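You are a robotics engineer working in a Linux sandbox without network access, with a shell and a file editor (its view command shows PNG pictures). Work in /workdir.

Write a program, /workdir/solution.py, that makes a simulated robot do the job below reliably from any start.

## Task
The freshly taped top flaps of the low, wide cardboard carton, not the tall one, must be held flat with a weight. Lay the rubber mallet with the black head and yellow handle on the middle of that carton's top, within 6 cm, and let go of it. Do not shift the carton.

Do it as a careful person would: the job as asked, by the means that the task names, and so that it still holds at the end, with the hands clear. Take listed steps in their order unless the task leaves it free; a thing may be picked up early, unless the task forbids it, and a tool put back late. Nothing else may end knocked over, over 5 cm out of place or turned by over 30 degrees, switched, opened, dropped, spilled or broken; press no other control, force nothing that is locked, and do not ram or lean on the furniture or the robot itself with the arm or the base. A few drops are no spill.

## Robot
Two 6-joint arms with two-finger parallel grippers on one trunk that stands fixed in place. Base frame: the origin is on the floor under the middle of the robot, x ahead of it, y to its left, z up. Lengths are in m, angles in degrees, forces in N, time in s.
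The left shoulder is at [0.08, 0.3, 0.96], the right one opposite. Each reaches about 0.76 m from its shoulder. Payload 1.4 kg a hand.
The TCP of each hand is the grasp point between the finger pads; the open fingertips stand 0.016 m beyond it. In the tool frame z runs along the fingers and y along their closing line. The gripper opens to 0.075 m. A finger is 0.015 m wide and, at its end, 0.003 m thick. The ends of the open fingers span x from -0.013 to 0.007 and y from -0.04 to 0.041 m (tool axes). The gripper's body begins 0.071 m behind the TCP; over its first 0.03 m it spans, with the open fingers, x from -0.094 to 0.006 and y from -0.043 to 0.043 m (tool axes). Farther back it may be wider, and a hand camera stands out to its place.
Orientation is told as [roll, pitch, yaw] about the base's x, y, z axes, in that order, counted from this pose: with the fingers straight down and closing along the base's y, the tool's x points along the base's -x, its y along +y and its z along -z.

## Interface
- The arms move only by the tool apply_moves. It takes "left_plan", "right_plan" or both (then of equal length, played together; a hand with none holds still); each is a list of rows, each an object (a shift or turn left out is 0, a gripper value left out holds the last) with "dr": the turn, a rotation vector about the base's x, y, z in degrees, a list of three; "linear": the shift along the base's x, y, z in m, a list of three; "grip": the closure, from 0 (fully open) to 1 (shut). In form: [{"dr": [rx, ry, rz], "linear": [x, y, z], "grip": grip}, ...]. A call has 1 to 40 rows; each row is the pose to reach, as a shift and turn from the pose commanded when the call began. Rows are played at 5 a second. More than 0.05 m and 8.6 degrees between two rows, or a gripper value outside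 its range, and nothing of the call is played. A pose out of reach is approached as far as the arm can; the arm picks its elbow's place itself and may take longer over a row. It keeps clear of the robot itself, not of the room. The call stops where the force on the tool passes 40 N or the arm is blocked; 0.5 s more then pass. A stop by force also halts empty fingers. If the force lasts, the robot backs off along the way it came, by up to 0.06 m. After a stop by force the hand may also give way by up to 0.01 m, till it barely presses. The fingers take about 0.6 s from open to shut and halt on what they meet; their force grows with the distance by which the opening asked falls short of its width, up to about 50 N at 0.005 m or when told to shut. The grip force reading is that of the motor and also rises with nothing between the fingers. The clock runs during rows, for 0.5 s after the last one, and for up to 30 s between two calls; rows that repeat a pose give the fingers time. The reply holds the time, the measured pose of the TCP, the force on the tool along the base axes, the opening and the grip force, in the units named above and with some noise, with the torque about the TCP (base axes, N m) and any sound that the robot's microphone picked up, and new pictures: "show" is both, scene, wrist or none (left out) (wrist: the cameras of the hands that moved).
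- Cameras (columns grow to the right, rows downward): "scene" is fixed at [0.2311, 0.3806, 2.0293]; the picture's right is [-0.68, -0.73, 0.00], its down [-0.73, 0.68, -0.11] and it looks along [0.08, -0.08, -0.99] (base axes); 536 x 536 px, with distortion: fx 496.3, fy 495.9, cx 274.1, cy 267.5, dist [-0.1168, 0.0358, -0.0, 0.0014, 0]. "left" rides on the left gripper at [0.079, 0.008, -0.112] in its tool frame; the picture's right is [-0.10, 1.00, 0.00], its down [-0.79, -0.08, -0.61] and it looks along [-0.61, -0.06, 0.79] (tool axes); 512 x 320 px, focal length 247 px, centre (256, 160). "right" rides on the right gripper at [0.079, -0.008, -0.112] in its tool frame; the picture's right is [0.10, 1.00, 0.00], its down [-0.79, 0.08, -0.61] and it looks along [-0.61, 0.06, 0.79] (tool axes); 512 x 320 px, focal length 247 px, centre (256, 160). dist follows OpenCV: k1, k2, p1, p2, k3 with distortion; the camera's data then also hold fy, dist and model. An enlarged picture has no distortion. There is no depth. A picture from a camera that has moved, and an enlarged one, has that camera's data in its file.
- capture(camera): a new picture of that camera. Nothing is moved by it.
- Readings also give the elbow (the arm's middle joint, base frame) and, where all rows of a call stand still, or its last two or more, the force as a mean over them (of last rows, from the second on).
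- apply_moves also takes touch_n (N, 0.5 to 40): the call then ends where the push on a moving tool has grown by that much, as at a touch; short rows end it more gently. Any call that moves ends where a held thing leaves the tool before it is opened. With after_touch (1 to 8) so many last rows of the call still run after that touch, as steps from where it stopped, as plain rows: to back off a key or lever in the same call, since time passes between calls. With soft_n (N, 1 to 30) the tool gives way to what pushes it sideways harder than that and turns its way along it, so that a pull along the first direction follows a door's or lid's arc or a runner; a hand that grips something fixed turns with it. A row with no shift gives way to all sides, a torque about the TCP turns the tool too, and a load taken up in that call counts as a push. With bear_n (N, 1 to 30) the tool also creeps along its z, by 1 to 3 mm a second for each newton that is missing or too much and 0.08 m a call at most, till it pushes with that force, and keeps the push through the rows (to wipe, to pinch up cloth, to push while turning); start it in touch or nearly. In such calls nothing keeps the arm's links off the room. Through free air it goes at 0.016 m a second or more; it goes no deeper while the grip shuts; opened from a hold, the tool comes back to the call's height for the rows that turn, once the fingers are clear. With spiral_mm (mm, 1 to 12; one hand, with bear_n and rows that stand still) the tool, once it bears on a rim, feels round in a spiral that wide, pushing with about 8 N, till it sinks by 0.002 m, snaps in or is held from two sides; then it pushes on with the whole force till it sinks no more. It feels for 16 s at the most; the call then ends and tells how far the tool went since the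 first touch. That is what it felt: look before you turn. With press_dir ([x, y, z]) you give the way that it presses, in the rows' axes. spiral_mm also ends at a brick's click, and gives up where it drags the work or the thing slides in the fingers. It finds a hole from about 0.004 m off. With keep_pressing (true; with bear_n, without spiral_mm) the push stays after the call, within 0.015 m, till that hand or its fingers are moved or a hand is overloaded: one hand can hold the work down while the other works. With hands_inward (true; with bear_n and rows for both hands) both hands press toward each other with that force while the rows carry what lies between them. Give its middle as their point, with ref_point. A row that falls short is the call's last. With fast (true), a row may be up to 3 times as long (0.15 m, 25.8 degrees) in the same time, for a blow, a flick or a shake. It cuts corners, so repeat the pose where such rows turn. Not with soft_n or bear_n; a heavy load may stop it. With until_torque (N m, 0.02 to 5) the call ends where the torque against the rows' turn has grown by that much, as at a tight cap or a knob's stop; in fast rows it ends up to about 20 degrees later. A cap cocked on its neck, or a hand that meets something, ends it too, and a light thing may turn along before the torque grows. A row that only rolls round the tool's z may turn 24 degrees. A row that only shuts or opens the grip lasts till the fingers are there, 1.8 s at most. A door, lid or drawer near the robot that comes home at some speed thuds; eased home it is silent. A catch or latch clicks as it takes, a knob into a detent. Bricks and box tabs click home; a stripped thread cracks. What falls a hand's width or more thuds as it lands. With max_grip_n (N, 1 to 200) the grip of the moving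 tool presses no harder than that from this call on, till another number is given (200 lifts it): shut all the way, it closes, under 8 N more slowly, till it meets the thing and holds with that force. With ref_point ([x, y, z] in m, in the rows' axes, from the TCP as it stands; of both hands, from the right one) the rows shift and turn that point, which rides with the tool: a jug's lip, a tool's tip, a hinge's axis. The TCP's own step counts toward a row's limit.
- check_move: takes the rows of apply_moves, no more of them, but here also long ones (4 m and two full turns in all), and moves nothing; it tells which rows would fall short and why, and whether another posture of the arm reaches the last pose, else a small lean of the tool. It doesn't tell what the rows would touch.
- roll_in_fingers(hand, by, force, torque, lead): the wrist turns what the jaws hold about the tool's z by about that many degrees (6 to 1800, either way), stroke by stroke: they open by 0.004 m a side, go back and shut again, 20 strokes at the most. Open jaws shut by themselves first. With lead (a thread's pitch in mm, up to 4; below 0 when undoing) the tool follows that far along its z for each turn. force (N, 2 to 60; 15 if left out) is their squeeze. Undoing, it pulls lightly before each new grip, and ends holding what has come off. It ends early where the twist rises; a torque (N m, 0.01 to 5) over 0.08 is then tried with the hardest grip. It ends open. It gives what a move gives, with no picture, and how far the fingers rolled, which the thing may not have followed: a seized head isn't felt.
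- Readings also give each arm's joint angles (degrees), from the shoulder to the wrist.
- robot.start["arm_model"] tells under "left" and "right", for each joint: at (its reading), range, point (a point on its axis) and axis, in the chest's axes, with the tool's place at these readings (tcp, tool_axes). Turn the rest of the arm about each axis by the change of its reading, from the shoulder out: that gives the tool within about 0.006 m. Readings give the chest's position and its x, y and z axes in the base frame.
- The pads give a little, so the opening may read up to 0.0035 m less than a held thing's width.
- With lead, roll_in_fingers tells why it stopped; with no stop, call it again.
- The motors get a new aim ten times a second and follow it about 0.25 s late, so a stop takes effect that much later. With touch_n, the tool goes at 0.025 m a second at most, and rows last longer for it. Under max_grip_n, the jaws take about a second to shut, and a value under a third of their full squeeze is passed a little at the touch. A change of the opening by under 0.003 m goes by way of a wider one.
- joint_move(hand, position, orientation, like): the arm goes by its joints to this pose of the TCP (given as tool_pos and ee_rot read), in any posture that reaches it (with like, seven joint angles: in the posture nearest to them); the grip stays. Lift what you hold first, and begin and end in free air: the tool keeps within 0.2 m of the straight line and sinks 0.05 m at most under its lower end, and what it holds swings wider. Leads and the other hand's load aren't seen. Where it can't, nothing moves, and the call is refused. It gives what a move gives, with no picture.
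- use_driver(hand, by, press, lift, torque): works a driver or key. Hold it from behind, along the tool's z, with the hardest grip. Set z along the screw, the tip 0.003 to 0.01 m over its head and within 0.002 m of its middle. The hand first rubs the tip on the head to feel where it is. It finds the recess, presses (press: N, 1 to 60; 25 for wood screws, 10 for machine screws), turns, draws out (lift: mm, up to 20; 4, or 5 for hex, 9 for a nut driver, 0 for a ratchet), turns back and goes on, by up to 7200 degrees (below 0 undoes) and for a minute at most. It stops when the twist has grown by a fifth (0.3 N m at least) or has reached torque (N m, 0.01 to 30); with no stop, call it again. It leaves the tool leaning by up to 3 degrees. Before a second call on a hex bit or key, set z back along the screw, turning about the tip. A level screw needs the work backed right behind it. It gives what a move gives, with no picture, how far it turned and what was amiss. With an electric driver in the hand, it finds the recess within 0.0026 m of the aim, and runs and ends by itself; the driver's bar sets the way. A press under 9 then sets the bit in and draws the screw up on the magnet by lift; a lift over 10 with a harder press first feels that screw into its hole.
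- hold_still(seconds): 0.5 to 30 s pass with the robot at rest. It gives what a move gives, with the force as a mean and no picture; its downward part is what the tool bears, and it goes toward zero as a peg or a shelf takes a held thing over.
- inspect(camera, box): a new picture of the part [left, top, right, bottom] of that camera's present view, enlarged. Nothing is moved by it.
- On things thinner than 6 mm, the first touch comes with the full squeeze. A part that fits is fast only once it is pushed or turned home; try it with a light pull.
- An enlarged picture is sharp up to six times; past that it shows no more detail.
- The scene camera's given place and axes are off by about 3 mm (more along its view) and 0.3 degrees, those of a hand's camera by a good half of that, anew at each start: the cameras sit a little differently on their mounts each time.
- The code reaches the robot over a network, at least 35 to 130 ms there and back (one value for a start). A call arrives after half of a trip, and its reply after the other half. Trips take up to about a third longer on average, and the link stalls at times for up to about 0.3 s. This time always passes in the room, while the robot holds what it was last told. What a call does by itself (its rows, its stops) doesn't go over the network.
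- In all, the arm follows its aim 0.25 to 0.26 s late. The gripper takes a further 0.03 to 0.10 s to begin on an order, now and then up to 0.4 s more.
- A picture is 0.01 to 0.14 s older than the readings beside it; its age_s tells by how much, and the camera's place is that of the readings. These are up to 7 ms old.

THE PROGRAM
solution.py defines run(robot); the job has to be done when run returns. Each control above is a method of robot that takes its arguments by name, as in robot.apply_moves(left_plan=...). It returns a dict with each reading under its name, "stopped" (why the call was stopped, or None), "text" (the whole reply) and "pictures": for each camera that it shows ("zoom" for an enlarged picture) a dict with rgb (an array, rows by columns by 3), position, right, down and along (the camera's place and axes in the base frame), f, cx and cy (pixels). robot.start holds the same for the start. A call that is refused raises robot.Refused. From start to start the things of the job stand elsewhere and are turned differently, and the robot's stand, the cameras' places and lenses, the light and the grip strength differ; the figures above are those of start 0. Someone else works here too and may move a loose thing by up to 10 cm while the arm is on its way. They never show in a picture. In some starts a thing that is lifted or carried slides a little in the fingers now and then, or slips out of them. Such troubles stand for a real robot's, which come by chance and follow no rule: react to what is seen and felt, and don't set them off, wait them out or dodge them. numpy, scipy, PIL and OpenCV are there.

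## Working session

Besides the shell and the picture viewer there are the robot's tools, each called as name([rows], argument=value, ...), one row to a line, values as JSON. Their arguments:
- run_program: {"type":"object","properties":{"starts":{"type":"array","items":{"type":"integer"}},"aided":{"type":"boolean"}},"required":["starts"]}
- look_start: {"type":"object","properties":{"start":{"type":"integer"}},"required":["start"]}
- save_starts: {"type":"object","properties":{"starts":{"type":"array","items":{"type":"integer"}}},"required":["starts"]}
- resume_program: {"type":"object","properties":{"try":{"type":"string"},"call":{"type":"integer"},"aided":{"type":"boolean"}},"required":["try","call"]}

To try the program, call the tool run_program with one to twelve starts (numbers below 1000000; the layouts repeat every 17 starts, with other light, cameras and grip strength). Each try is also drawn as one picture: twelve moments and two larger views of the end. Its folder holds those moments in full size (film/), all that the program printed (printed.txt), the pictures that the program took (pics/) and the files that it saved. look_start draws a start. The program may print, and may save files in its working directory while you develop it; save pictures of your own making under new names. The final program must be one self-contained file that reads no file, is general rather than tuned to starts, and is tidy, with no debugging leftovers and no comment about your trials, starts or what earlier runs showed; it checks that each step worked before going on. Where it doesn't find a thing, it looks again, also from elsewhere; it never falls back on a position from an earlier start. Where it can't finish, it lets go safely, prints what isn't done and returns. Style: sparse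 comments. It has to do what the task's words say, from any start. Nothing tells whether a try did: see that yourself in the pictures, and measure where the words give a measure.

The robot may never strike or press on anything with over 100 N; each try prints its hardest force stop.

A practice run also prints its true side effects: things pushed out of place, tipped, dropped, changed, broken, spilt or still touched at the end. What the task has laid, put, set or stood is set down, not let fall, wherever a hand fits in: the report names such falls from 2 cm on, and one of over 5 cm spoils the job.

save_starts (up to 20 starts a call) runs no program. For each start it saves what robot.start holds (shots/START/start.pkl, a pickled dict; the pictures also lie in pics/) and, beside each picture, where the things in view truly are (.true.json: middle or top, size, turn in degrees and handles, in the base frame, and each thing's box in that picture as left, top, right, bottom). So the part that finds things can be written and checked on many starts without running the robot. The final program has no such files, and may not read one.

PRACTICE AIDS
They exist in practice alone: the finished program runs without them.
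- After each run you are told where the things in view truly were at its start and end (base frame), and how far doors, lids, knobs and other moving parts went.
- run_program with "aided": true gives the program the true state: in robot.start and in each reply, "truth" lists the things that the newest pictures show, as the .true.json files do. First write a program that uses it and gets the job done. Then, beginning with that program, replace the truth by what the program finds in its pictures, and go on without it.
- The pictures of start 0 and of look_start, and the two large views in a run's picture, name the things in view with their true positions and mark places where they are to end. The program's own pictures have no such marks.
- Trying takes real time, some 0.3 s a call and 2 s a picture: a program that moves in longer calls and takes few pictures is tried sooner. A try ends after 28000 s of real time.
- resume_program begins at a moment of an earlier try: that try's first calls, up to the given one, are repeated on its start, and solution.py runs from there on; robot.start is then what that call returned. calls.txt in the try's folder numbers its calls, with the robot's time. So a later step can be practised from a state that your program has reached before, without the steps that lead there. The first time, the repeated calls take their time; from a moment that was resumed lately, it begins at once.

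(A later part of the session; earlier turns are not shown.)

View /workdir/m0.png

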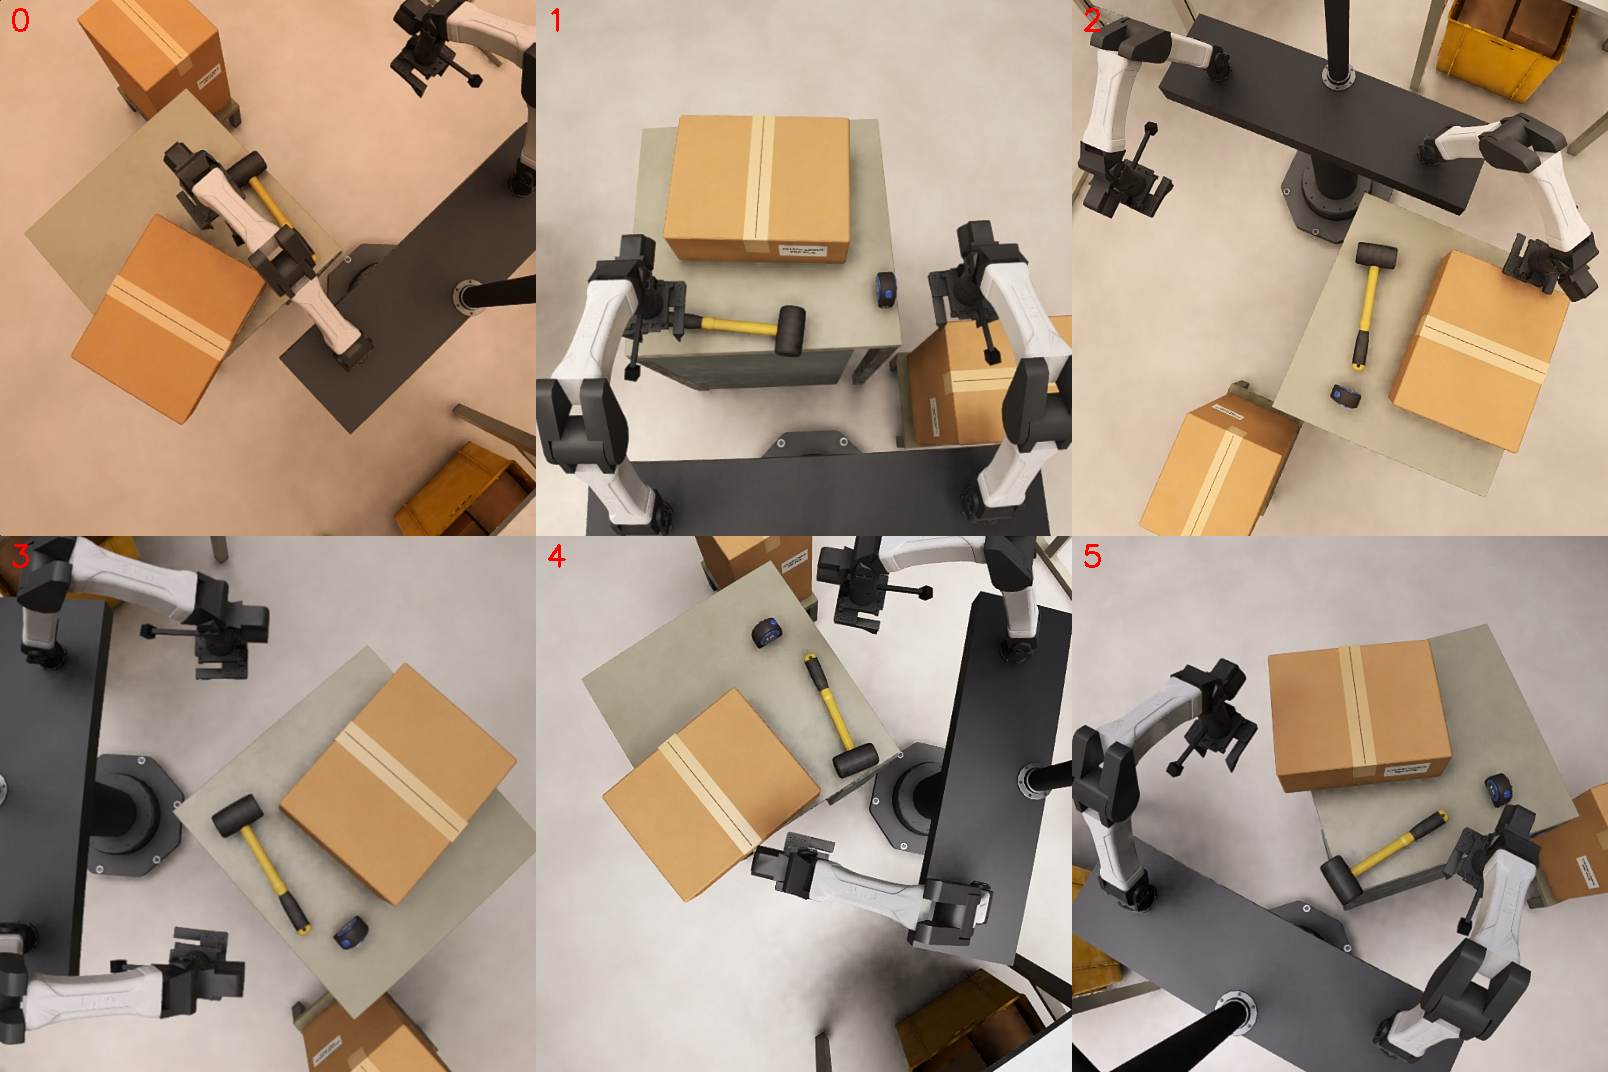

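View /workdir/m1.png

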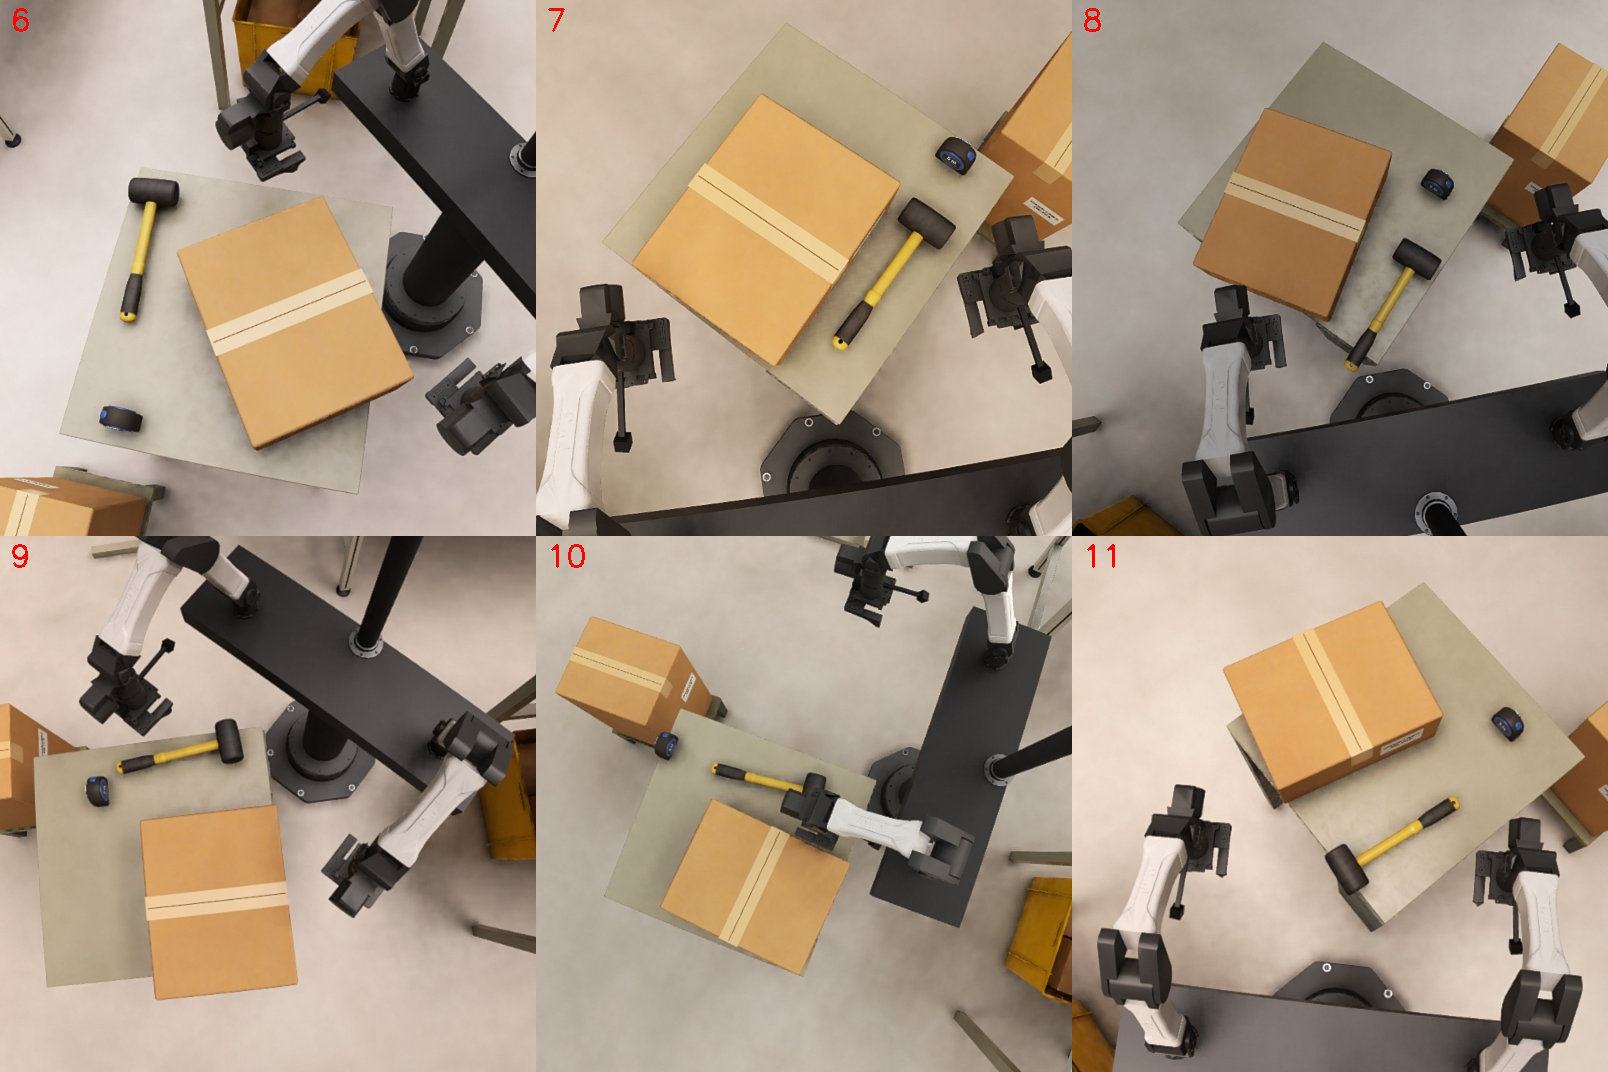

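View /workdir/m2.png

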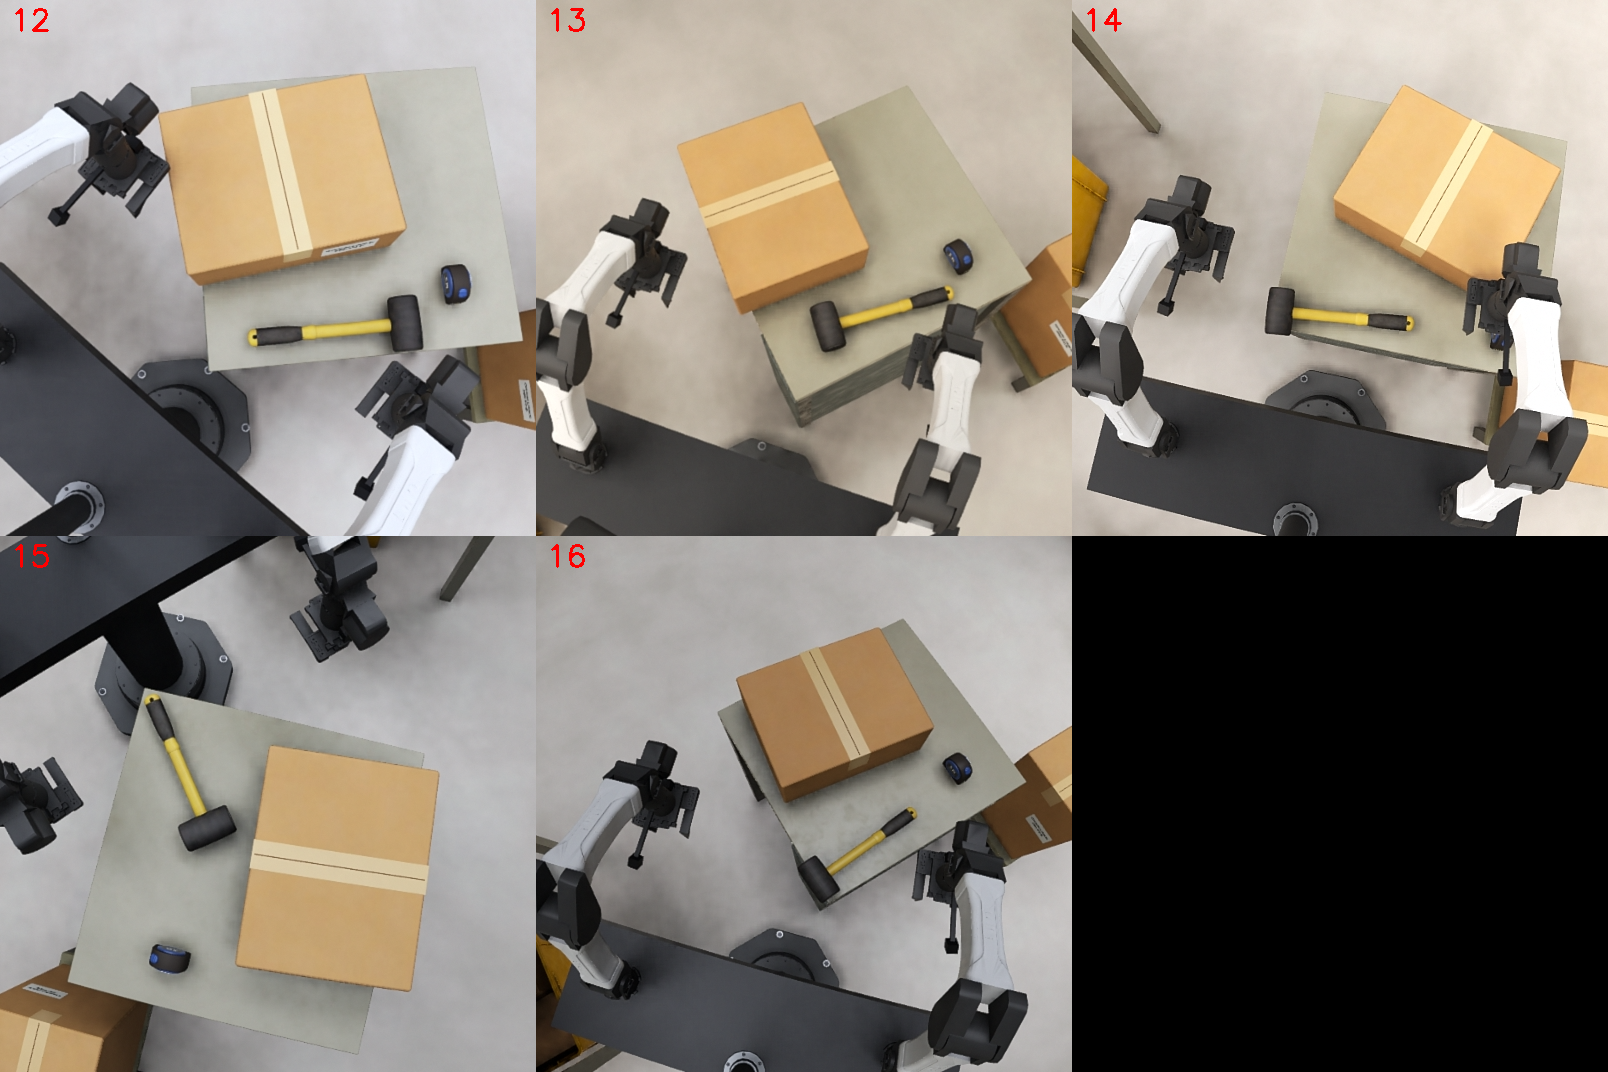

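```bash
cd /workdir; python3 - <<E
import json
for s in range(17):
    print(s)
    for t in json.load(open(f'shots/{s}/pics/000_scene.true.json'))['things']:
        print('   ',{k:v for k,v in t.items()})
E
```

```text
0
    {'name': 'rubber mallet', 'centre': [0.433, 0.191, 0.819], 'size': [0.319, 0.101, 0.058], 'yaw': -7.0, 'tilt': 0, 'foot_top_z': [0.79, 0.848], 'handles': [[0.333, 0.203, 0.805]], 'box': [226, 150, 318, 261]}
    {'name': 'carton', 'centre': [0.404, 0.55, 0.859], 'size': [0.38, 0.3, 0.137], 'yaw': -73.0, 'tilt': 0, 'foot_top_z': [0.79, 0.927], 'box': [70, 213, 267, 425]}
    {'name': 'tape measure', 'centre': [0.655, 0.25, 0.823], 'size': [0.072, 0.032, 0.067], 'yaw': -90.0, 'tilt': 1, 'foot_top_z': [0.79, 0.857]}
1
    {'name': 'rubber mallet', 'centre': [0.435, 0.167, 0.819], 'size': [0.319, 0.101, 0.058], 'yaw': -99.0, 'tilt': 0, 'foot_top_z': [0.79, 0.848], 'handles': [[0.45, 0.266, 0.805]], 'box': [132, 305, 270, 357]}
    {'name': 'carton', 'centre': [0.731, 0.089, 0.859], 'size': [0.38, 0.3, 0.137], 'yaw': -94.0, 'tilt': 0, 'foot_top_z': [0.79, 0.927], 'box': [127, 114, 314, 264]}
    {'name': 'tape measure', 'centre': [0.5, -0.171, 0.823], 'size': [0.072, 0.032, 0.067], 'yaw': 180.0, 'tilt': 1, 'foot_top_z': [0.79, 0.857], 'box': [339, 272, 361, 308]}
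2
    {'name': 'rubber mallet', 'centre': [0.477, 0.304, 0.819], 'size': [0.319, 0.101, 0.058], 'yaw': -166.0, 'tilt': 0, 'foot_top_z': [0.79, 0.848], 'handles': [[0.574, 0.328, 0.805]], 'box': [279, 242, 326, 371]}
    {'name': 'carton', 'centre': [0.472, 0.582, 0.859], 'size': [0.38, 0.3, 0.137], 'yaw': -179.0, 'tilt': 0, 'foot_top_z': [0.79, 0.927], 'box': [316, 249, 498, 456]}
3
    {'name': 'rubber mallet', 'centre': [0.559, -0.123, 0.819], 'size': [0.319, 0.101, 0.058], 'yaw': 124.0, 'tilt': 0, 'foot_top_z': [0.79, 0.848], 'handles': [[0.615, -0.206, 0.805]], 'box': [211, 258, 312, 400]}
    {'name': 'carton', 'centre': [0.803, 0.066, 0.859], 'size': [0.38, 0.3, 0.137], 'yaw': -128.0, 'tilt': 0, 'foot_top_z': [0.79, 0.927], 'box': [278, 126, 516, 371]}
    {'name': 'tape measure', 'centre': [0.741, -0.246, 0.823], 'size': [0.072, 0.032, 0.067], 'yaw': -135.0, 'tilt': 1, 'foot_top_z': [0.79, 0.857], 'box': [333, 379, 369, 414]}
4
    {'name': 'rubber mallet', 'centre': [0.45, -0.069, 0.819], 'size': [0.319, 0.101, 0.058], 'yaw': 125.0, 'tilt': 0, 'foot_top_z': [0.79, 0.848], 'handles': [[0.507, -0.151, 0.805]], 'box': [268, 117, 344, 243]}
    {'name': 'carton', 'centre': [0.675, 0.191, 0.859], 'size': [0.38, 0.3, 0.137], 'yaw': 52.0, 'tilt': 0, 'foot_top_z': [0.79, 0.927], 'box': [67, 151, 285, 367]}
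    {'name': 'tape measure', 'centre': [0.652, -0.228, 0.823], 'size': [0.072, 0.032, 0.067], 'yaw': -135.0, 'tilt': 1, 'foot_top_z': [0.79, 0.857], 'box': [215, 82, 247, 113]}
5
    {'name': 'rubber mallet', 'centre': [0.408, -0.131, 0.819], 'size': [0.319, 0.101, 0.058], 'yaw': 149.0, 'tilt': 0, 'foot_top_z': [0.79, 0.848], 'handles': [[0.495, -0.182, 0.805]], 'box': [248, 274, 377, 369]}
    {'name': 'carton', 'centre': [0.648, 0.077, 0.859], 'size': [0.38, 0.3, 0.137], 'yaw': -56.0, 'tilt': 0, 'foot_top_z': [0.79, 0.927], 'box': [195, 104, 381, 257]}
    {'name': 'tape measure', 'centre': [0.652, -0.298, 0.823], 'size': [0.072, 0.032, 0.067], 'yaw': -135.0, 'tilt': 1, 'foot_top_z': [0.79, 0.857], 'box': [412, 237, 440, 272]}
6
    {'name': 'rubber mallet', 'centre': [0.747, -0.318, 0.819], 'size': [0.319, 0.101, 0.058], 'yaw': -132.0, 'tilt': 0, 'foot_top_z': [0.79, 0.848], 'handles': [[0.813, -0.243, 0.805]], 'box': [120, 177, 180, 323]}
    {'name': 'carton', 'centre': [0.592, -0.002, 0.859], 'size': [0.38, 0.3, 0.137], 'yaw': -102.0, 'tilt': 0, 'foot_top_z': [0.79, 0.927], 'box': [177, 196, 414, 450]}
7
    {'name': 'rubber mallet', 'centre': [0.523, -0.141, 0.819], 'size': [0.319, 0.101, 0.058], 'yaw': -45.0, 'tilt': 0, 'foot_top_z': [0.79, 0.848], 'handles': [[0.452, -0.071, 0.805]], 'box': [296, 197, 420, 350]}
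    {'name': 'carton', 'centre': [0.631, 0.062, 0.859], 'size': [0.38, 0.3, 0.137], 'yaw': -43.0, 'tilt': 0, 'foot_top_z': [0.79, 0.927], 'box': [96, 94, 364, 365]}
    {'name': 'tape measure', 'centre': [0.742, -0.318, 0.823], 'size': [0.072, 0.032, 0.067], 'yaw': -135.0, 'tilt': 1, 'foot_top_z': [0.79, 0.857], 'box': [399, 137, 441, 175]}
8
    {'name': 'rubber mallet', 'centre': [0.389, 0.016, 0.818], 'size': [0.319, 0.101, 0.058], 'yaw': -42.0, 'tilt': 0, 'foot_top_z': [0.789, 0.848], 'handles': [[0.315, 0.083, 0.804]], 'box': [272, 238, 370, 372]}
    {'name': 'carton', 'centre': [0.62, 0.176, 0.859], 'size': [0.38, 0.3, 0.137], 'yaw': 149.0, 'tilt': 0, 'foot_top_z': [0.79, 0.927], 'box': [121, 107, 320, 322]}
    {'name': 'tape measure', 'centre': [0.652, -0.158, 0.823], 'size': [0.072, 0.032, 0.067], 'yaw': -135.0, 'tilt': 1, 'foot_top_z': [0.79, 0.857], 'box': [349, 169, 382, 200]}
9
    {'name': 'rubber mallet', 'centre': [0.457, -0.202, 0.819], 'size': [0.319, 0.101, 0.058], 'yaw': 140.0, 'tilt': 0, 'foot_top_z': [0.79, 0.848], 'handles': [[0.535, -0.265, 0.805]], 'box': [115, 182, 244, 239]}
    {'name': 'carton', 'centre': [0.665, 0.105, 0.859], 'size': [0.38, 0.3, 0.137], 'yaw': 44.0, 'tilt': 0, 'foot_top_z': [0.79, 0.927], 'box': [140, 268, 298, 466]}
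    {'name': 'tape measure', 'centre': [0.65, -0.297, 0.823], 'size': [0.072, 0.032, 0.067], 'yaw': -135.0, 'tilt': 1, 'foot_top_z': [0.79, 0.857], 'box': [85, 240, 110, 271]}
10
    {'name': 'rubber mallet', 'centre': [0.534, 0.245, 0.819], 'size': [0.319, 0.101, 0.058], 'yaw': -174.0, 'tilt': 0, 'foot_top_z': [0.79, 0.848], 'handles': [[0.634, 0.256, 0.805]], 'box': [175, 227, 290, 260]}
    {'name': 'carton', 'centre': [0.452, 0.508, 0.859], 'size': [0.38, 0.3, 0.137], 'yaw': 176.0, 'tilt': 0, 'foot_top_z': [0.79, 0.927], 'box': [123, 263, 314, 439]}
11
    {'name': 'rubber mallet', 'centre': [0.525, -0.093, 0.819], 'size': [0.319, 0.101, 0.058], 'yaw': 128.0, 'tilt': 0, 'foot_top_z': [0.79, 0.848], 'handles': [[0.588, -0.171, 0.805]], 'box': [253, 260, 388, 360]}
    {'name': 'carton', 'centre': [0.803, 0.081, 0.859], 'size': [0.38, 0.3, 0.137], 'yaw': -59.0, 'tilt': 0, 'foot_top_z': [0.79, 0.927], 'box': [150, 65, 372, 268]}
    {'name': 'tape measure', 'centre': [0.813, -0.318, 0.823], 'size': [0.072, 0.032, 0.067], 'yaw': -135.0, 'tilt': 1, 'foot_top_z': [0.79, 0.857], 'box': [419, 171, 452, 206]}
12
    {'name': 'rubber mallet', 'centre': [0.476, -0.144, 0.819], 'size': [0.319, 0.101, 0.058], 'yaw': -45.0, 'tilt': 0, 'foot_top_z': [0.79, 0.848], 'handles': [[0.405, -0.073, 0.805]], 'box': [247, 294, 423, 353]}
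    {'name': 'carton', 'centre': [0.618, 0.107, 0.859], 'size': [0.38, 0.3, 0.137], 'yaw': -38.0, 'tilt': 0, 'foot_top_z': [0.79, 0.927], 'box': [157, 74, 407, 286]}
    {'name': 'tape measure', 'centre': [0.688, -0.264, 0.823], 'size': [0.072, 0.032, 0.067], 'yaw': -135.0, 'tilt': 1, 'foot_top_z': [0.79, 0.857], 'box': [441, 264, 472, 305]}
13
    {'name': 'rubber mallet', 'centre': [0.547, -0.173, 0.819], 'size': [0.319, 0.101, 0.058], 'yaw': 125.0, 'tilt': 0, 'foot_top_z': [0.79, 0.848], 'handles': [[0.605, -0.255, 0.805]], 'box': [273, 285, 418, 353]}
    {'name': 'carton', 'centre': [0.683, 0.134, 0.859], 'size': [0.38, 0.3, 0.137], 'yaw': -140.0, 'tilt': 0, 'foot_top_z': [0.79, 0.927], 'box': [141, 102, 333, 314]}
    {'name': 'tape measure', 'centre': [0.718, -0.294, 0.823], 'size': [0.072, 0.032, 0.067], 'yaw': -135.0, 'tilt': 1, 'foot_top_z': [0.79, 0.857], 'box': [407, 239, 437, 275]}
14
    {'name': 'rubber mallet', 'centre': [0.379, 0.0, 0.819], 'size': [0.319, 0.101, 0.058], 'yaw': 97.0, 'tilt': 0, 'foot_top_z': [0.79, 0.848], 'handles': [[0.391, -0.1, 0.805]], 'box': [192, 287, 342, 336]}
    {'name': 'carton', 'centre': [0.684, -0.165, 0.859], 'size': [0.38, 0.3, 0.137], 'yaw': 72.0, 'tilt': 0, 'foot_top_z': [0.79, 0.927], 'box': [261, 85, 490, 291]}
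    {'name': 'tape measure', 'centre': [0.416, -0.35, 0.823], 'size': [0.072, 0.032, 0.067], 'yaw': 180.0, 'tilt': 1, 'foot_top_z': [0.79, 0.857], 'box': [418, 333, 442, 351]}
15
    {'name': 'rubber mallet', 'centre': [0.489, -0.066, 0.819], 'size': [0.319, 0.101, 0.058], 'yaw': -7.0, 'tilt': 0, 'foot_top_z': [0.79, 0.848], 'handles': [[0.39, -0.054, 0.805]], 'box': [144, 157, 237, 316]}
    {'name': 'carton', 'centre': [0.804, 0.081, 0.859], 'size': [0.38, 0.3, 0.137], 'yaw': -40.0, 'tilt': 0, 'foot_top_z': [0.79, 0.927], 'box': [234, 209, 439, 457]}
    {'name': 'tape measure', 'centre': [0.79, -0.27, 0.823], 'size': [0.072, 0.032, 0.067], 'yaw': -135.0, 'tilt': 1, 'foot_top_z': [0.79, 0.857], 'box': [149, 408, 191, 438]}
16
    {'name': 'rubber mallet', 'centre': [0.487, -0.132, 0.819], 'size': [0.319, 0.101, 0.058], 'yaw': 140.0, 'tilt': 0, 'foot_top_z': [0.79, 0.848], 'handles': [[0.564, -0.197, 0.805]], 'box': [262, 271, 381, 367]}
    {'name': 'carton', 'centre': [0.783, 0.019, 0.859], 'size': [0.38, 0.3, 0.137], 'yaw': 127.0, 'tilt': 0, 'foot_top_z': [0.79, 0.927], 'box': [200, 92, 399, 267]}
    {'name': 'tape measure', 'centre': [0.742, -0.317, 0.823], 'size': [0.072, 0.032, 0.067], 'yaw': -135.0, 'tilt': 1, 'foot_top_z': [0.79, 0.857], 'box': [406, 216, 437, 249]}
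```

```bash
mkdir -p /workdir/dev; cd /workdir; cat > dev/base.py <<'E'
import numpy as np, cv2, pickle
from scipy.spatial.transform import Rotation as Rot
R0=np.diag([-1.,1.,-1.])
def rot(v): return Rot.from_rotvec(np.radians(v)).as_matrix()
def pose(r,h): return np.array(r[h+'_tool_pos']), Rot.from_euler('xyz',r[h+'_ee_rot'],degrees=True).as_matrix()@R0
def rows(dp,dr,grip=None,step=0.04,astep=7,hold=0):
    n=int(max(1,np.ceil(np.linalg.norm(dp)/step),np.ceil(np.linalg.norm(dr)/astep)))
    out=[dict(linear=list(map(float,np.array(dp)*k/n)),dr=list(map(float,np.array(dr)*k/n))) for k in list(range(1,n+1))+[n]*hold]
    if grip is not None:
        for o in out:o['grip']=grip
    return out
class B:
    def __init__(s,robot): s.robot=robot; s.r=robot.start; s.log=[]
    def go(s,h,p,R=None,grip=None,step=0.04,hold=0,**k):
        p0,Ra=pose(s.r,h)
        dr=np.zeros(3) if R is None else Rot.from_matrix(R@Ra.T).as_rotvec(degrees=True)
        s.r=s.robot.apply_moves(**{h+'_plan':rows(np.array(p)-p0,dr,grip,step,hold=hold)},**k); s.pr(h,p); return s.r
    def rel(s,h,dp,dr=(0,0,0),grip=None,step=0.04,hold=0,**k):
        s.r=s.robot.apply_moves(**{h+'_plan':rows(dp,dr,grip,step,hold=hold)},**k); s.pr(h,dp); return s.r
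    def pr(s,h,p):
        r=s.r; print('t',r['time'],'aim',np.round(p,3),'pos',r[h+'_tool_pos'],r[h+'_ee_rot'],'F',r[h+'_contact_force'],'T',r[h+'_wrist_torque'],'gap',r[h+'_finger_gap'],r[h+'_gripper_force'],'q',r[h+'_joint angles'],r['stopped'])
        for t in r.get('truth',[]) or []:
            if 'mallet' in str(t): print('     ',t)
E
cat dev/base.py > solution.py; cat >> solution.py <<'E'
def proj(c,p):
    d=np.array(p)-c['position']; return c['cx']+c['f']*(d@c['right'])/(d@c['along']), c['cy']+c['f']*(d@c['down'])/(d@c['along'])
def run(robot):
    b=B(robot); h='left'; c=robot.start['pictures']['scene']
    print(robot.start.get('truth'))
    out=[]
    def zoom(p,w):
        u,v=proj(c,p); r=robot.inspect(camera='scene',box=[int(u-w),int(v-w),int(u+w),int(v+w)]); out.append((b.r,r)); print(r['text'])
    zoom([0.559,-0.123,0.81],90)
    b.go(h,[0.45,0.15,1.10])
    R=rot([0,-90,0])@R0
    b.go(h,[0.68,0.12,1.15],R); b.go(h,[0.68,0.12,1.15],R,show='both')
    print(b.r['text'])
    zoom([0.56,0.12,1.15],110)
    R=rot([90,0,0])@R
    b.go(h,[0.68,0.08,1.15],R); b.go(h,[0.68,0.08,1.15],R,show='both')
    zoom([0.56,0.12,1.15],110)
    b.rel(h,[0,0,0],[-180,0,0],show='both')
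    zoom([0.56,0.08,1.15],110)
    print(robot.check_move(left_plan=[{'linear':[0.3,0,0]}])['text'])
    b.rel(h,[0.2,0,0]); print(b.r['text'])
    b.rel(h,[-0.2,0,0]); print(b.r['text'])
    pickle.dump(out,open('exp1.pkl','wb'))
E
```

```text
(no output)
```

run_program(starts=[3], aided=true)

```text
start 3: the program ran to its end; ended at 19 s after 13 calls; force stops 0; side effects: none; picture: runs/002_start3/film.png
truly, at the start (base frame, m): rubber mallet middle [0.559, -0.123, 0.819], turned 124.0 degrees; carton middle [0.803, 0.066, 0.859], turned -128.0 degrees; tape measure middle [0.741, -0.246, 0.823], turned -135.0 degrees
truly, at the end (base frame, m): rubber mallet middle [0.559, -0.123, 0.819], turned 124.0 degrees; carton middle [0.803, 0.066, 0.859], turned -128.0 degrees; tape measure middle [0.741, -0.246, 0.823], turned -135.0 degrees
tretched; short by 0.204 m and 0.0 degrees; no clear posture reaches the last pose from here)
t 16.9 aim [0.2 0.  0. ] pos [0.7747, 0.0734, 1.1346] [-89.6, -1.5, 89.6] F [-1.0, -0.3, 0.2] T [0.08, 0.09, -0.01] gap 0.0749 0.1 q [18.3, 67.1, 0.0, 19.4, 3.9, 108.0, 88.7] None
      {'name': 'rubber mallet', 'centre': [0.559, -0.123, 0.819], 'size': [0.319, 0.101, 0.058], 'yaw': 124.0, 'tilt': 0, 'foot_top_z': [0.79, 0.848], 'handles': [[0.615, -0.206, 0.805]]}
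time: 16.9
left_tool_pos: [0.7747, 0.0734, 1.1346]
left_ee_rot: [-89.6, -1.5, 89.6]
left_contact_force: [-1.0, -0.3, 0.2]
left_wrist_torque: [0.08, 0.09, -0.01]
left_finger_gap: 0.0749
left_gripper_force: 0.1
left_joint angles: [18.3, 67.1, 0.0, 19.4, 3.9, 108.0, 88.7]
left_elbow: [0.309, 0.2182, 1.0658]
left hand out of reach, approached as far as the arm can: row 3 (row 3: the arm is stretched; short by 0.026 m and 0.0 degrees)
right_tool_pos: [0.3968, -0.3006, 0.8838]
right_ee_rot: [0.5, 0.1, 0.0]
right_contact_force: [0.5, 0.0, 0.3]
right_wrist_torque: [0.01, -0.01, 0.01]
right_finger_gap: 0.0748
right_gripper_force: 0.1
right_joint angles: [-0.3, 26.8, 0.0, 93.3, 59.9, 89.5, -0.3]
right_elbow: [0.2001, -0.3016, 1.194]
left joints allow a turn about the tool's z of: [0.0, -20.0]
chest position: [-0.0, 0.0001, 0.96]
chest axes: [[1.0, 0.0, 0.0], [0.0, 1.0, 0.0], [0.0, 0.0, 1.0]]
t 18.6 aim [-0.2  0.   0. ] pos [0.5765, 0.076, 1.1407] [-90.6, -0.8, 89.7] F [3.2, -0.2, 0.9] T [0.02, 0.02, -0.06] gap 0.0749 0.1 q [27.0, 13.1, 0.0, 108.8, -32.6, 116.8, 88.9] None
      {'name': 'rubber mallet', 'centre': [0.559, -0.123, 0.819], 'size': [0.319, 0.101, 0.058], 'yaw': 124.0, 'tilt': 0, 'foot_top_z': [0.79, 0.848], 'handles': [[0.615, -0.206, 0.805]]}
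time: 18.6
left_tool_pos: [0.5765, 0.076, 1.1407]
left_ee_rot: [-90.6, -0.8, 89.7]
left_contact_force: [3.2, -0.2, 0.9]
left_wrist_torque: [0.02, 0.02, -0.06]
left_finger_gap: 0.0749
left_gripper_force: 0.1
left_joint angles: [27.0, 13.1, 0.0, 108.8, -32.6, 116.8, 88.9]
left_elbow: [0.1306, 0.2628, 1.2198]
right_tool_pos: [0.3968, -0.3005, 0.8839]
right_ee_rot: [0.5, 0.1, 0.0]
right_contact_force: [0.2, -0.2, -0.4]
right_wrist_torque: [-0.01, 0.0, 0.0]
right_finger_gap: 0.0748
right_gripper_force: 0.1
right_joint angles: [-0.3, 26.8, 0.0, 93.3, 59.9, 89.5, -0.3]
right_elbow: [0.2001, -0.3016, 1.194]
left joints allow a turn about the tool's z of: [200.0, -20.0]
chest position: [-0.0, 0.0001, 0.96]
chest axes: [[1.0, 0.0, 0.0], [0.0, 1.0, 0.0], [0.0, 0.0, 1.0]]
```

```bash
cd /workdir/runs/002_start3; ls -R . | head -60; cat printed.txt | cut -c1-260 | grep -v "^right\|^chest\|rubber" | head -80; cat calls.txt | cut -c1-200
```

```text
.:
calls.txt
exp1.pkl
film
film.png
pics
printed.txt
solution.py

./film:
00_0s.png
01_0s.png
02_5s.png
03_5s.png
04_5s.png
05_10s.png
06_10s.png
07_16s.png
08_16s.png
09_16s.png
10_19s.png
11_19s.png

./pics:
000_left.json
000_left.png
000_right.json
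000_right.png
000_scene.json
000_scene.png
001_zoom.json
001_zoom.png
004_left.json
004_left.png
004_scene.json
004_scene.png
005_zoom.json
005_zoom.png
007_left.json
007_left.png
007_scene.json
007_scene.png
008_zoom.json
008_zoom.png
009_left.json
009_left.png
009_scene.json
009_scene.png
010_zoom.json
010_zoom.png
2.93 times; it has an f, cx and cy of its own
t 1.5 aim [0.45 0.15 1.1 ] pos [0.4219, 0.2255, 0.9931] [-0.7, -0.2, -0.2] F [-7.8, 1.7, -4.7] T [-0.03, 0.0, -0.04] gap 0.0749 0.0 q [10.2, 33.3, 0.0, 58.5, 88.0, 89.4, 9.9] None
t 4.7 aim [0.68 0.12 1.15] pos [0.6795, 0.1214, 1.1477] [15.9, -89.5, -15.8] F [-0.5, 1.2, 0.4] T [0.0, 0.15, -0.08] gap 0.0749 0.0 q [21.5, 32.5, 0.0, 68.7, -10.7, 111.7, 0.1] None
t 5.5 aim [0.68 0.12 1.15] pos [0.6804, 0.1207, 1.1517] [-145.4, -89.5, 145.5] F [-6.8, 3.3, -2.5] T [0.01, 0.02, -0.03] gap 0.0749 0.1 q [21.6, 32.5, 0.0, 68.7, -11.6, 111.7, 0.1] None
time: 5.5
left_tool_pos: [0.6804, 0.1207, 1.1517]
left_ee_rot: [-145.4, -89.5, 145.5]
left_contact_force: [-6.8, 3.3, -2.5]
left_wrist_torque: [0.01, 0.02, -0.03]
left_finger_gap: 0.0749
left_gripper_force: 0.1
left_joint angles: [21.6, 32.5, 0.0, 68.7, -11.6, 111.7, 0.1]
left_elbow: [0.2123, 0.2425, 1.1838]
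left joints allow a turn about the tool's z of: [110.0, -110.0]
2.38 times; it has an f, cx and cy of its own
t 8.8 aim [0.68 0.08 1.15] pos [0.6806, 0.0816, 1.1566] [90.7, -0.7, -90.3] F [-5.9, 4.9, 0.4] T [-0.01, 0.02, -0.02] gap 0.0749 0.0 q [30.0, 42.3, 0.0, 61.6, -14.8, 119.7, -89.7] None
t 9.6 aim [0.68 0.08 1.15] pos [0.6799, 0.079, 1.1512] [90.2, 0.1, -89.8] F [0.6, 0.4, 1.3] T [-0.05, 0.08, -0.04] gap 0.0749 0.0 q [30.3, 42.8, 0.0, 61.7, -14.7, 120.5, -90.2] None
2.38 times; it has an f, cx and cy of its own
t 15.6 aim [0 0 0] pos [0.6817, 0.0741, 1.1354] [-90.0, -1.2, 89.6] F [1.2, 0.1, 0.0] T [0.06, 0.06, 0.02] gap 0.0749 0.1 q [21.6, 34.0, 0.0, 79.5, -23.5, 111.2, 88.8] None
2.39 times; it has an f, cx and cy of its own
left hand would fall short: row 1 (row 1: the arm is stretched; short by 0.204 m and 0.0 degrees; no clear posture reaches the last pose from here)
t 16.9 aim [0.2 0.  0. ] pos [0.7747, 0.0734, 1.1346] [-89.6, -1.5, 89.6] F [-1.0, -0.3, 0.2] T [0.08, 0.09, -0.01] gap 0.0749 0.1 q [18.3, 67.1, 0.0, 19.4, 3.9, 108.0, 88.7] None
time: 16.9
left_tool_pos: [0.7747, 0.0734, 1.1346]
left_ee_rot: [-89.6, -1.5, 89.6]
left_contact_force: [-1.0, -0.3, 0.2]
left_wrist_torque: [0.08, 0.09, -0.01]
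left_finger_gap: 0.0749
left_gripper_force: 0.1
left_joint angles: [18.3, 67.1, 0.0, 19.4, 3.9, 108.0, 88.7]
left_elbow: [0.309, 0.2182, 1.0658]
left hand out of reach, approached as far as the arm can: row 3 (row 3: the arm is stretched; short by 0.026 m and 0.0 degrees)
left joints allow a turn about the tool's z of: [0.0, -20.0]
t 18.6 aim [-0.2  0.   0. ] pos [0.5765, 0.076, 1.1407] [-90.6, -0.8, 89.7] F [3.2, -0.2, 0.9] T [0.02, 0.02, -0.06] gap 0.0749 0.1 q [27.0, 13.1, 0.0, 108.8, -32.6, 116.8, 88.9] None
time: 18.6
left_tool_pos: [0.5765, 0.076, 1.1407]
left_ee_rot: [-90.6, -0.8, 89.7]
left_contact_force: [3.2, -0.2, 0.9]
left_wrist_torque: [0.02, 0.02, -0.06]
left_finger_gap: 0.0749
left_gripper_force: 0.1
left_joint angles: [27.0, 13.1, 0.0, 108.8, -32.6, 116.8, 88.9]
left_elbow: [0.1306, 0.2628, 1.2198]
left joints allow a turn about the tool's z of: [200.0, -20.0]
1 0.1 s inspect
2 1.5 s apply_moves
3 4.7 s apply_moves
4 5.5 s apply_moves
5 5.6 s inspect
6 8.8 s apply_moves
7 9.6 s apply_moves
8 9.7 s inspect
9 15.6 s apply_moves
10 15.7 s inspect
11 15.8 s check_move
12 16.9 s apply_moves
13 18.6 s apply_moves
```

View /workdir/runs/002_start3/film.png

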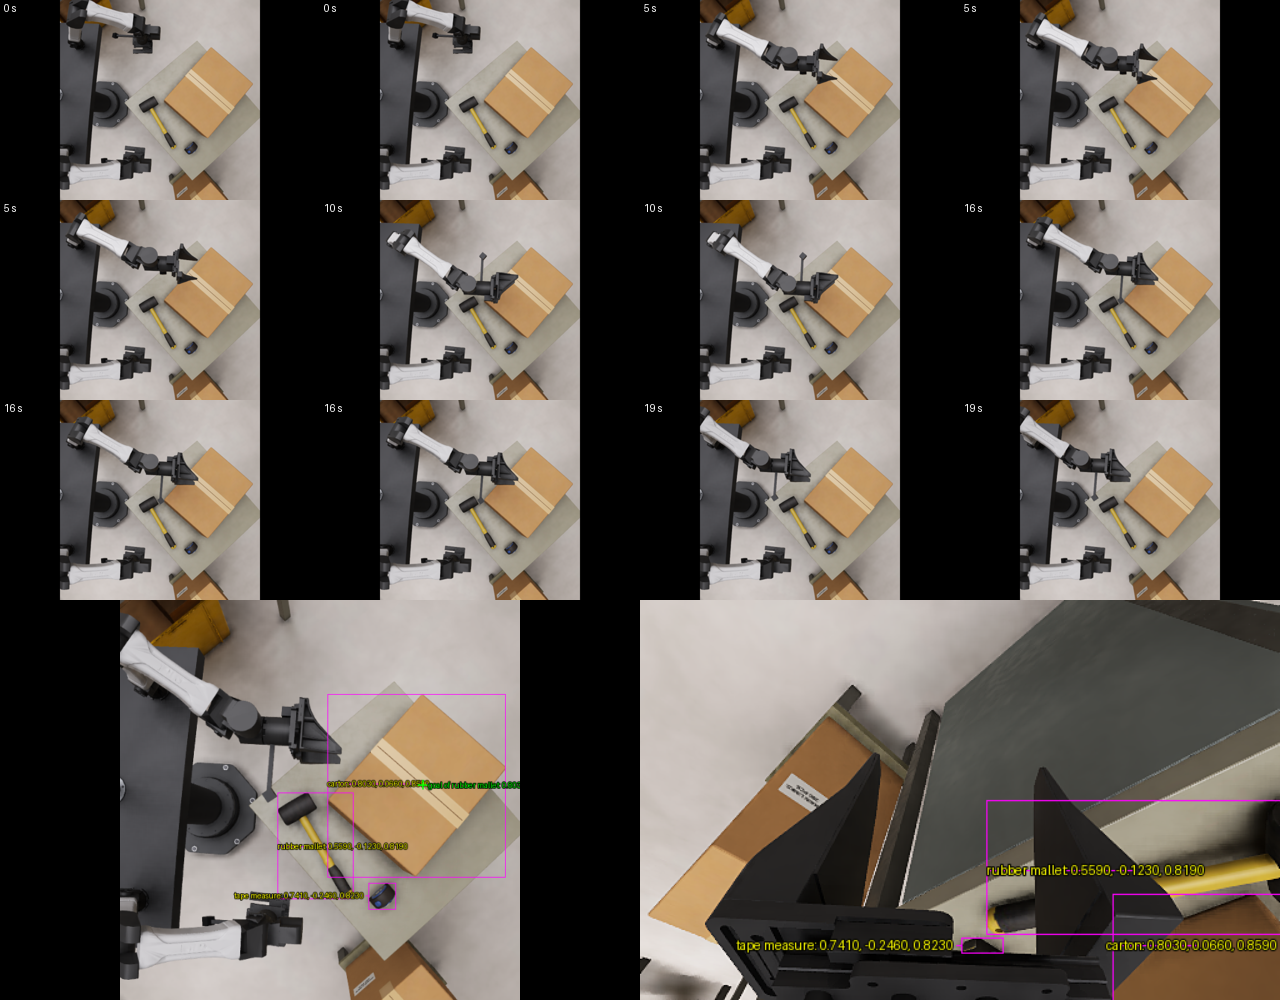

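```bash
cd /workdir/runs/002_start3; cat pics/001_zoom.json; echo; cat pics/008_zoom.json; python3 - <<E
import cv2,numpy as np
a=[cv2.imread(f'pics/{n}_zoom.png') for n in ('001','005','008','010')]
print([x.shape for x in a])
a=[cv2.resize(x,(700,700),interpolation=cv2.INTER_CUBIC) for x in a]
cv2.imwrite('/workdir/v.png',np.vstack([np.hstack(a[:2]),np.hstack(a[2:])]))
E
```

```text
{"position": [0.5601, -0.0677, 1.8834], "right": [0.9978, 0.0668, 0.0], "down": [0.0666, -0.9942, -0.0842], "along": [-0.0056, 0.084, -0.9964], "f": 1475.0, "cx": 277.6, "cy": 63.1, "age_s": 0.07}
{"position": [0.5601, -0.0677, 1.8834], "right": [0.9978, 0.0668, 0.0], "down": [0.0666, -0.9942, -0.0842], "along": [-0.0056, 0.084, -0.9964], "f": 1197.9, "cx": 249.0, "cy": 474.5, "age_s": 0.078}[(536, 536, 3), (536, 536, 3), (536, 536, 3), (536, 536, 3)]
```

View /workdir/v.png

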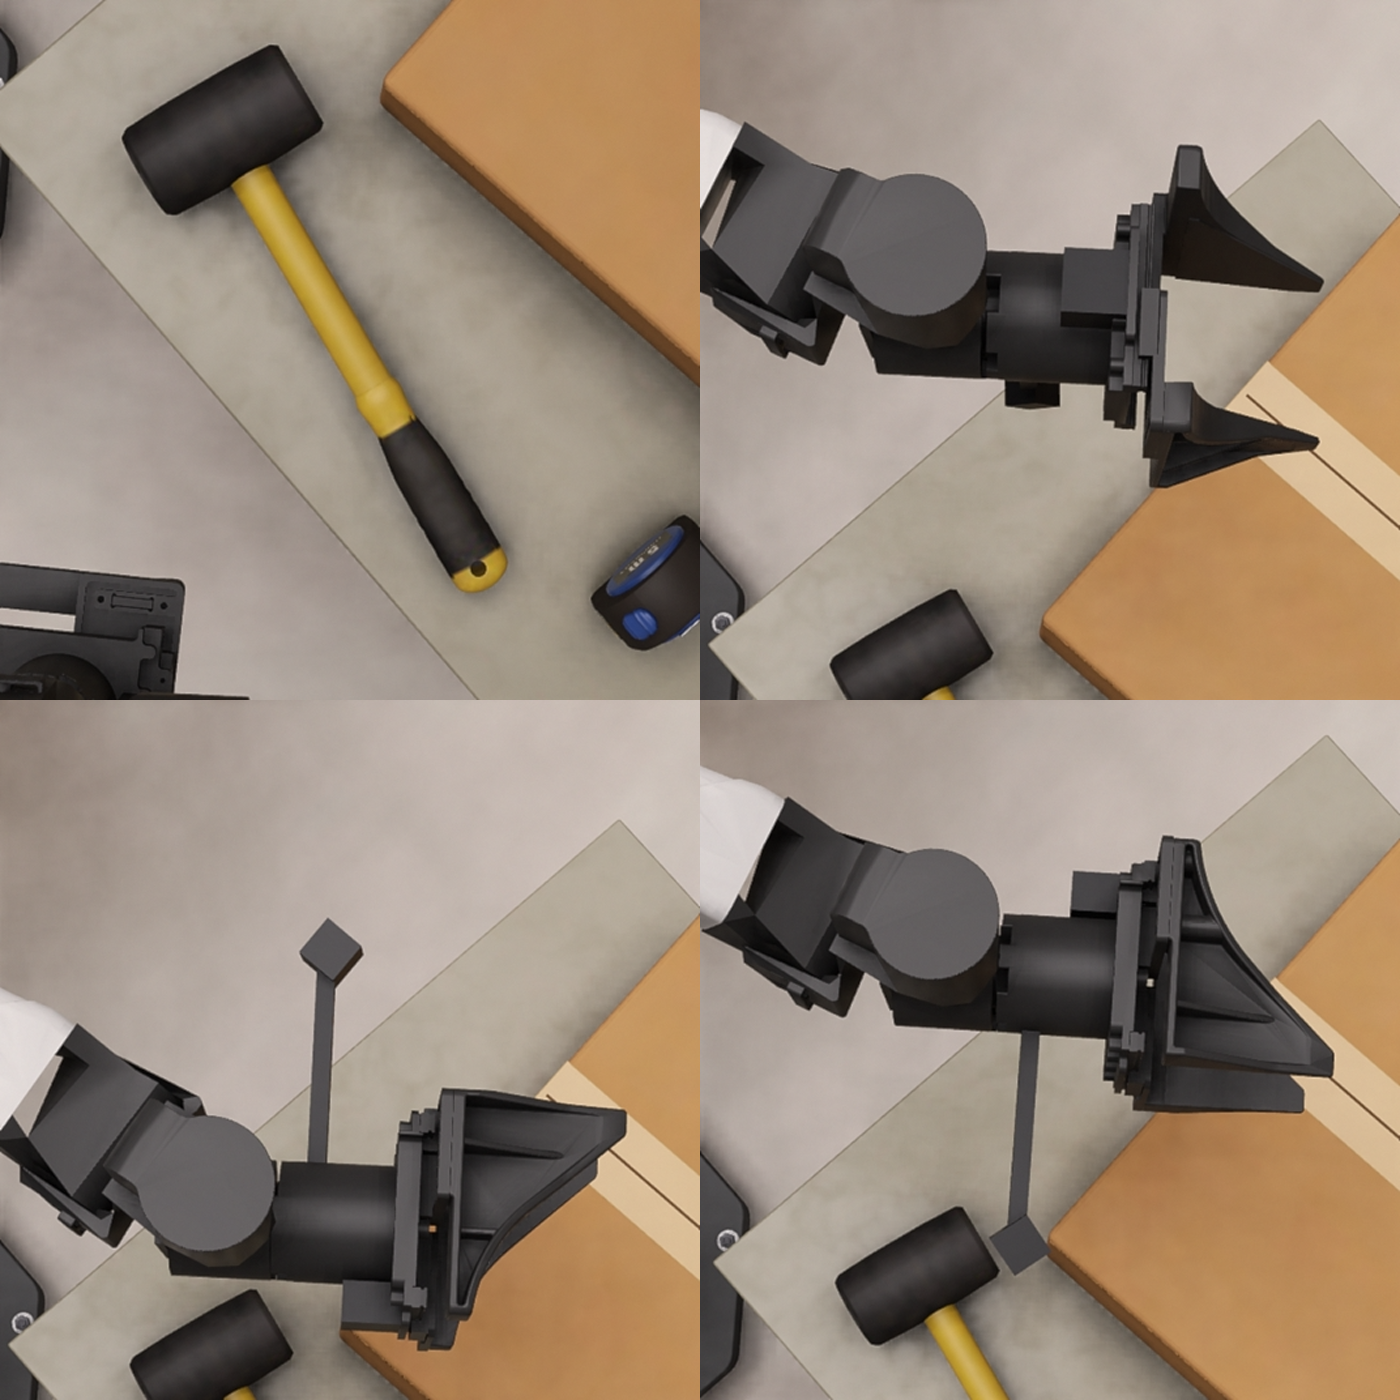

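```bash
cd /workdir; cat dev/base.py > solution.py; cat >> solution.py <<'E'
def run(robot):
    b=B(robot); h='left'
    def mal():
        r=robot.capture(camera='scene')
        t=[t for t in r['truth'] if 'mallet' in t['name']][0]; return np.array(t['centre']),t['yaw']
    for s0,th in [(0.08,0),(0.03,0),(-0.03,0),(-0.11,0),(-0.11,40)]:
        c,yaw=mal(); d=np.array([np.cos(np.radians(yaw)),np.sin(np.radians(yaw)),0])
        R=rot([0,0,yaw])@rot([0,-th,0])@R0
        p=c+s0*d; p[2]=0.79+0.021
        print('==== ',s0,th)
        q=pose(b.r,h)[0]; q[2]=0.95; b.go(h,q)
        b.go(h,p+[0,0,0.12],R); b.go(h,p+[0,0,0.05],R,show='wrist'); b.go(h,p,R,step=0.015); b.go(h,p,R,show='wrist')
        b.rel(h,[0,0,0],grip=1.0,hold=3,show='wrist')
        b.rel(h,[0,0,0.04],step=0.008,hold=4,show='both')
        b.r=robot.hold_still(seconds=2); b.pr(h,p); mal(); b.rel(h,[0,0,0],show='wrist')
        b.rel(h,[0,0,-0.04],step=0.008,show='wrist')
        b.rel(h,[0,0,0],grip=0.0,hold=2)
        b.rel(h,[0,0,0.1])
E
```

```text
(no output)
```

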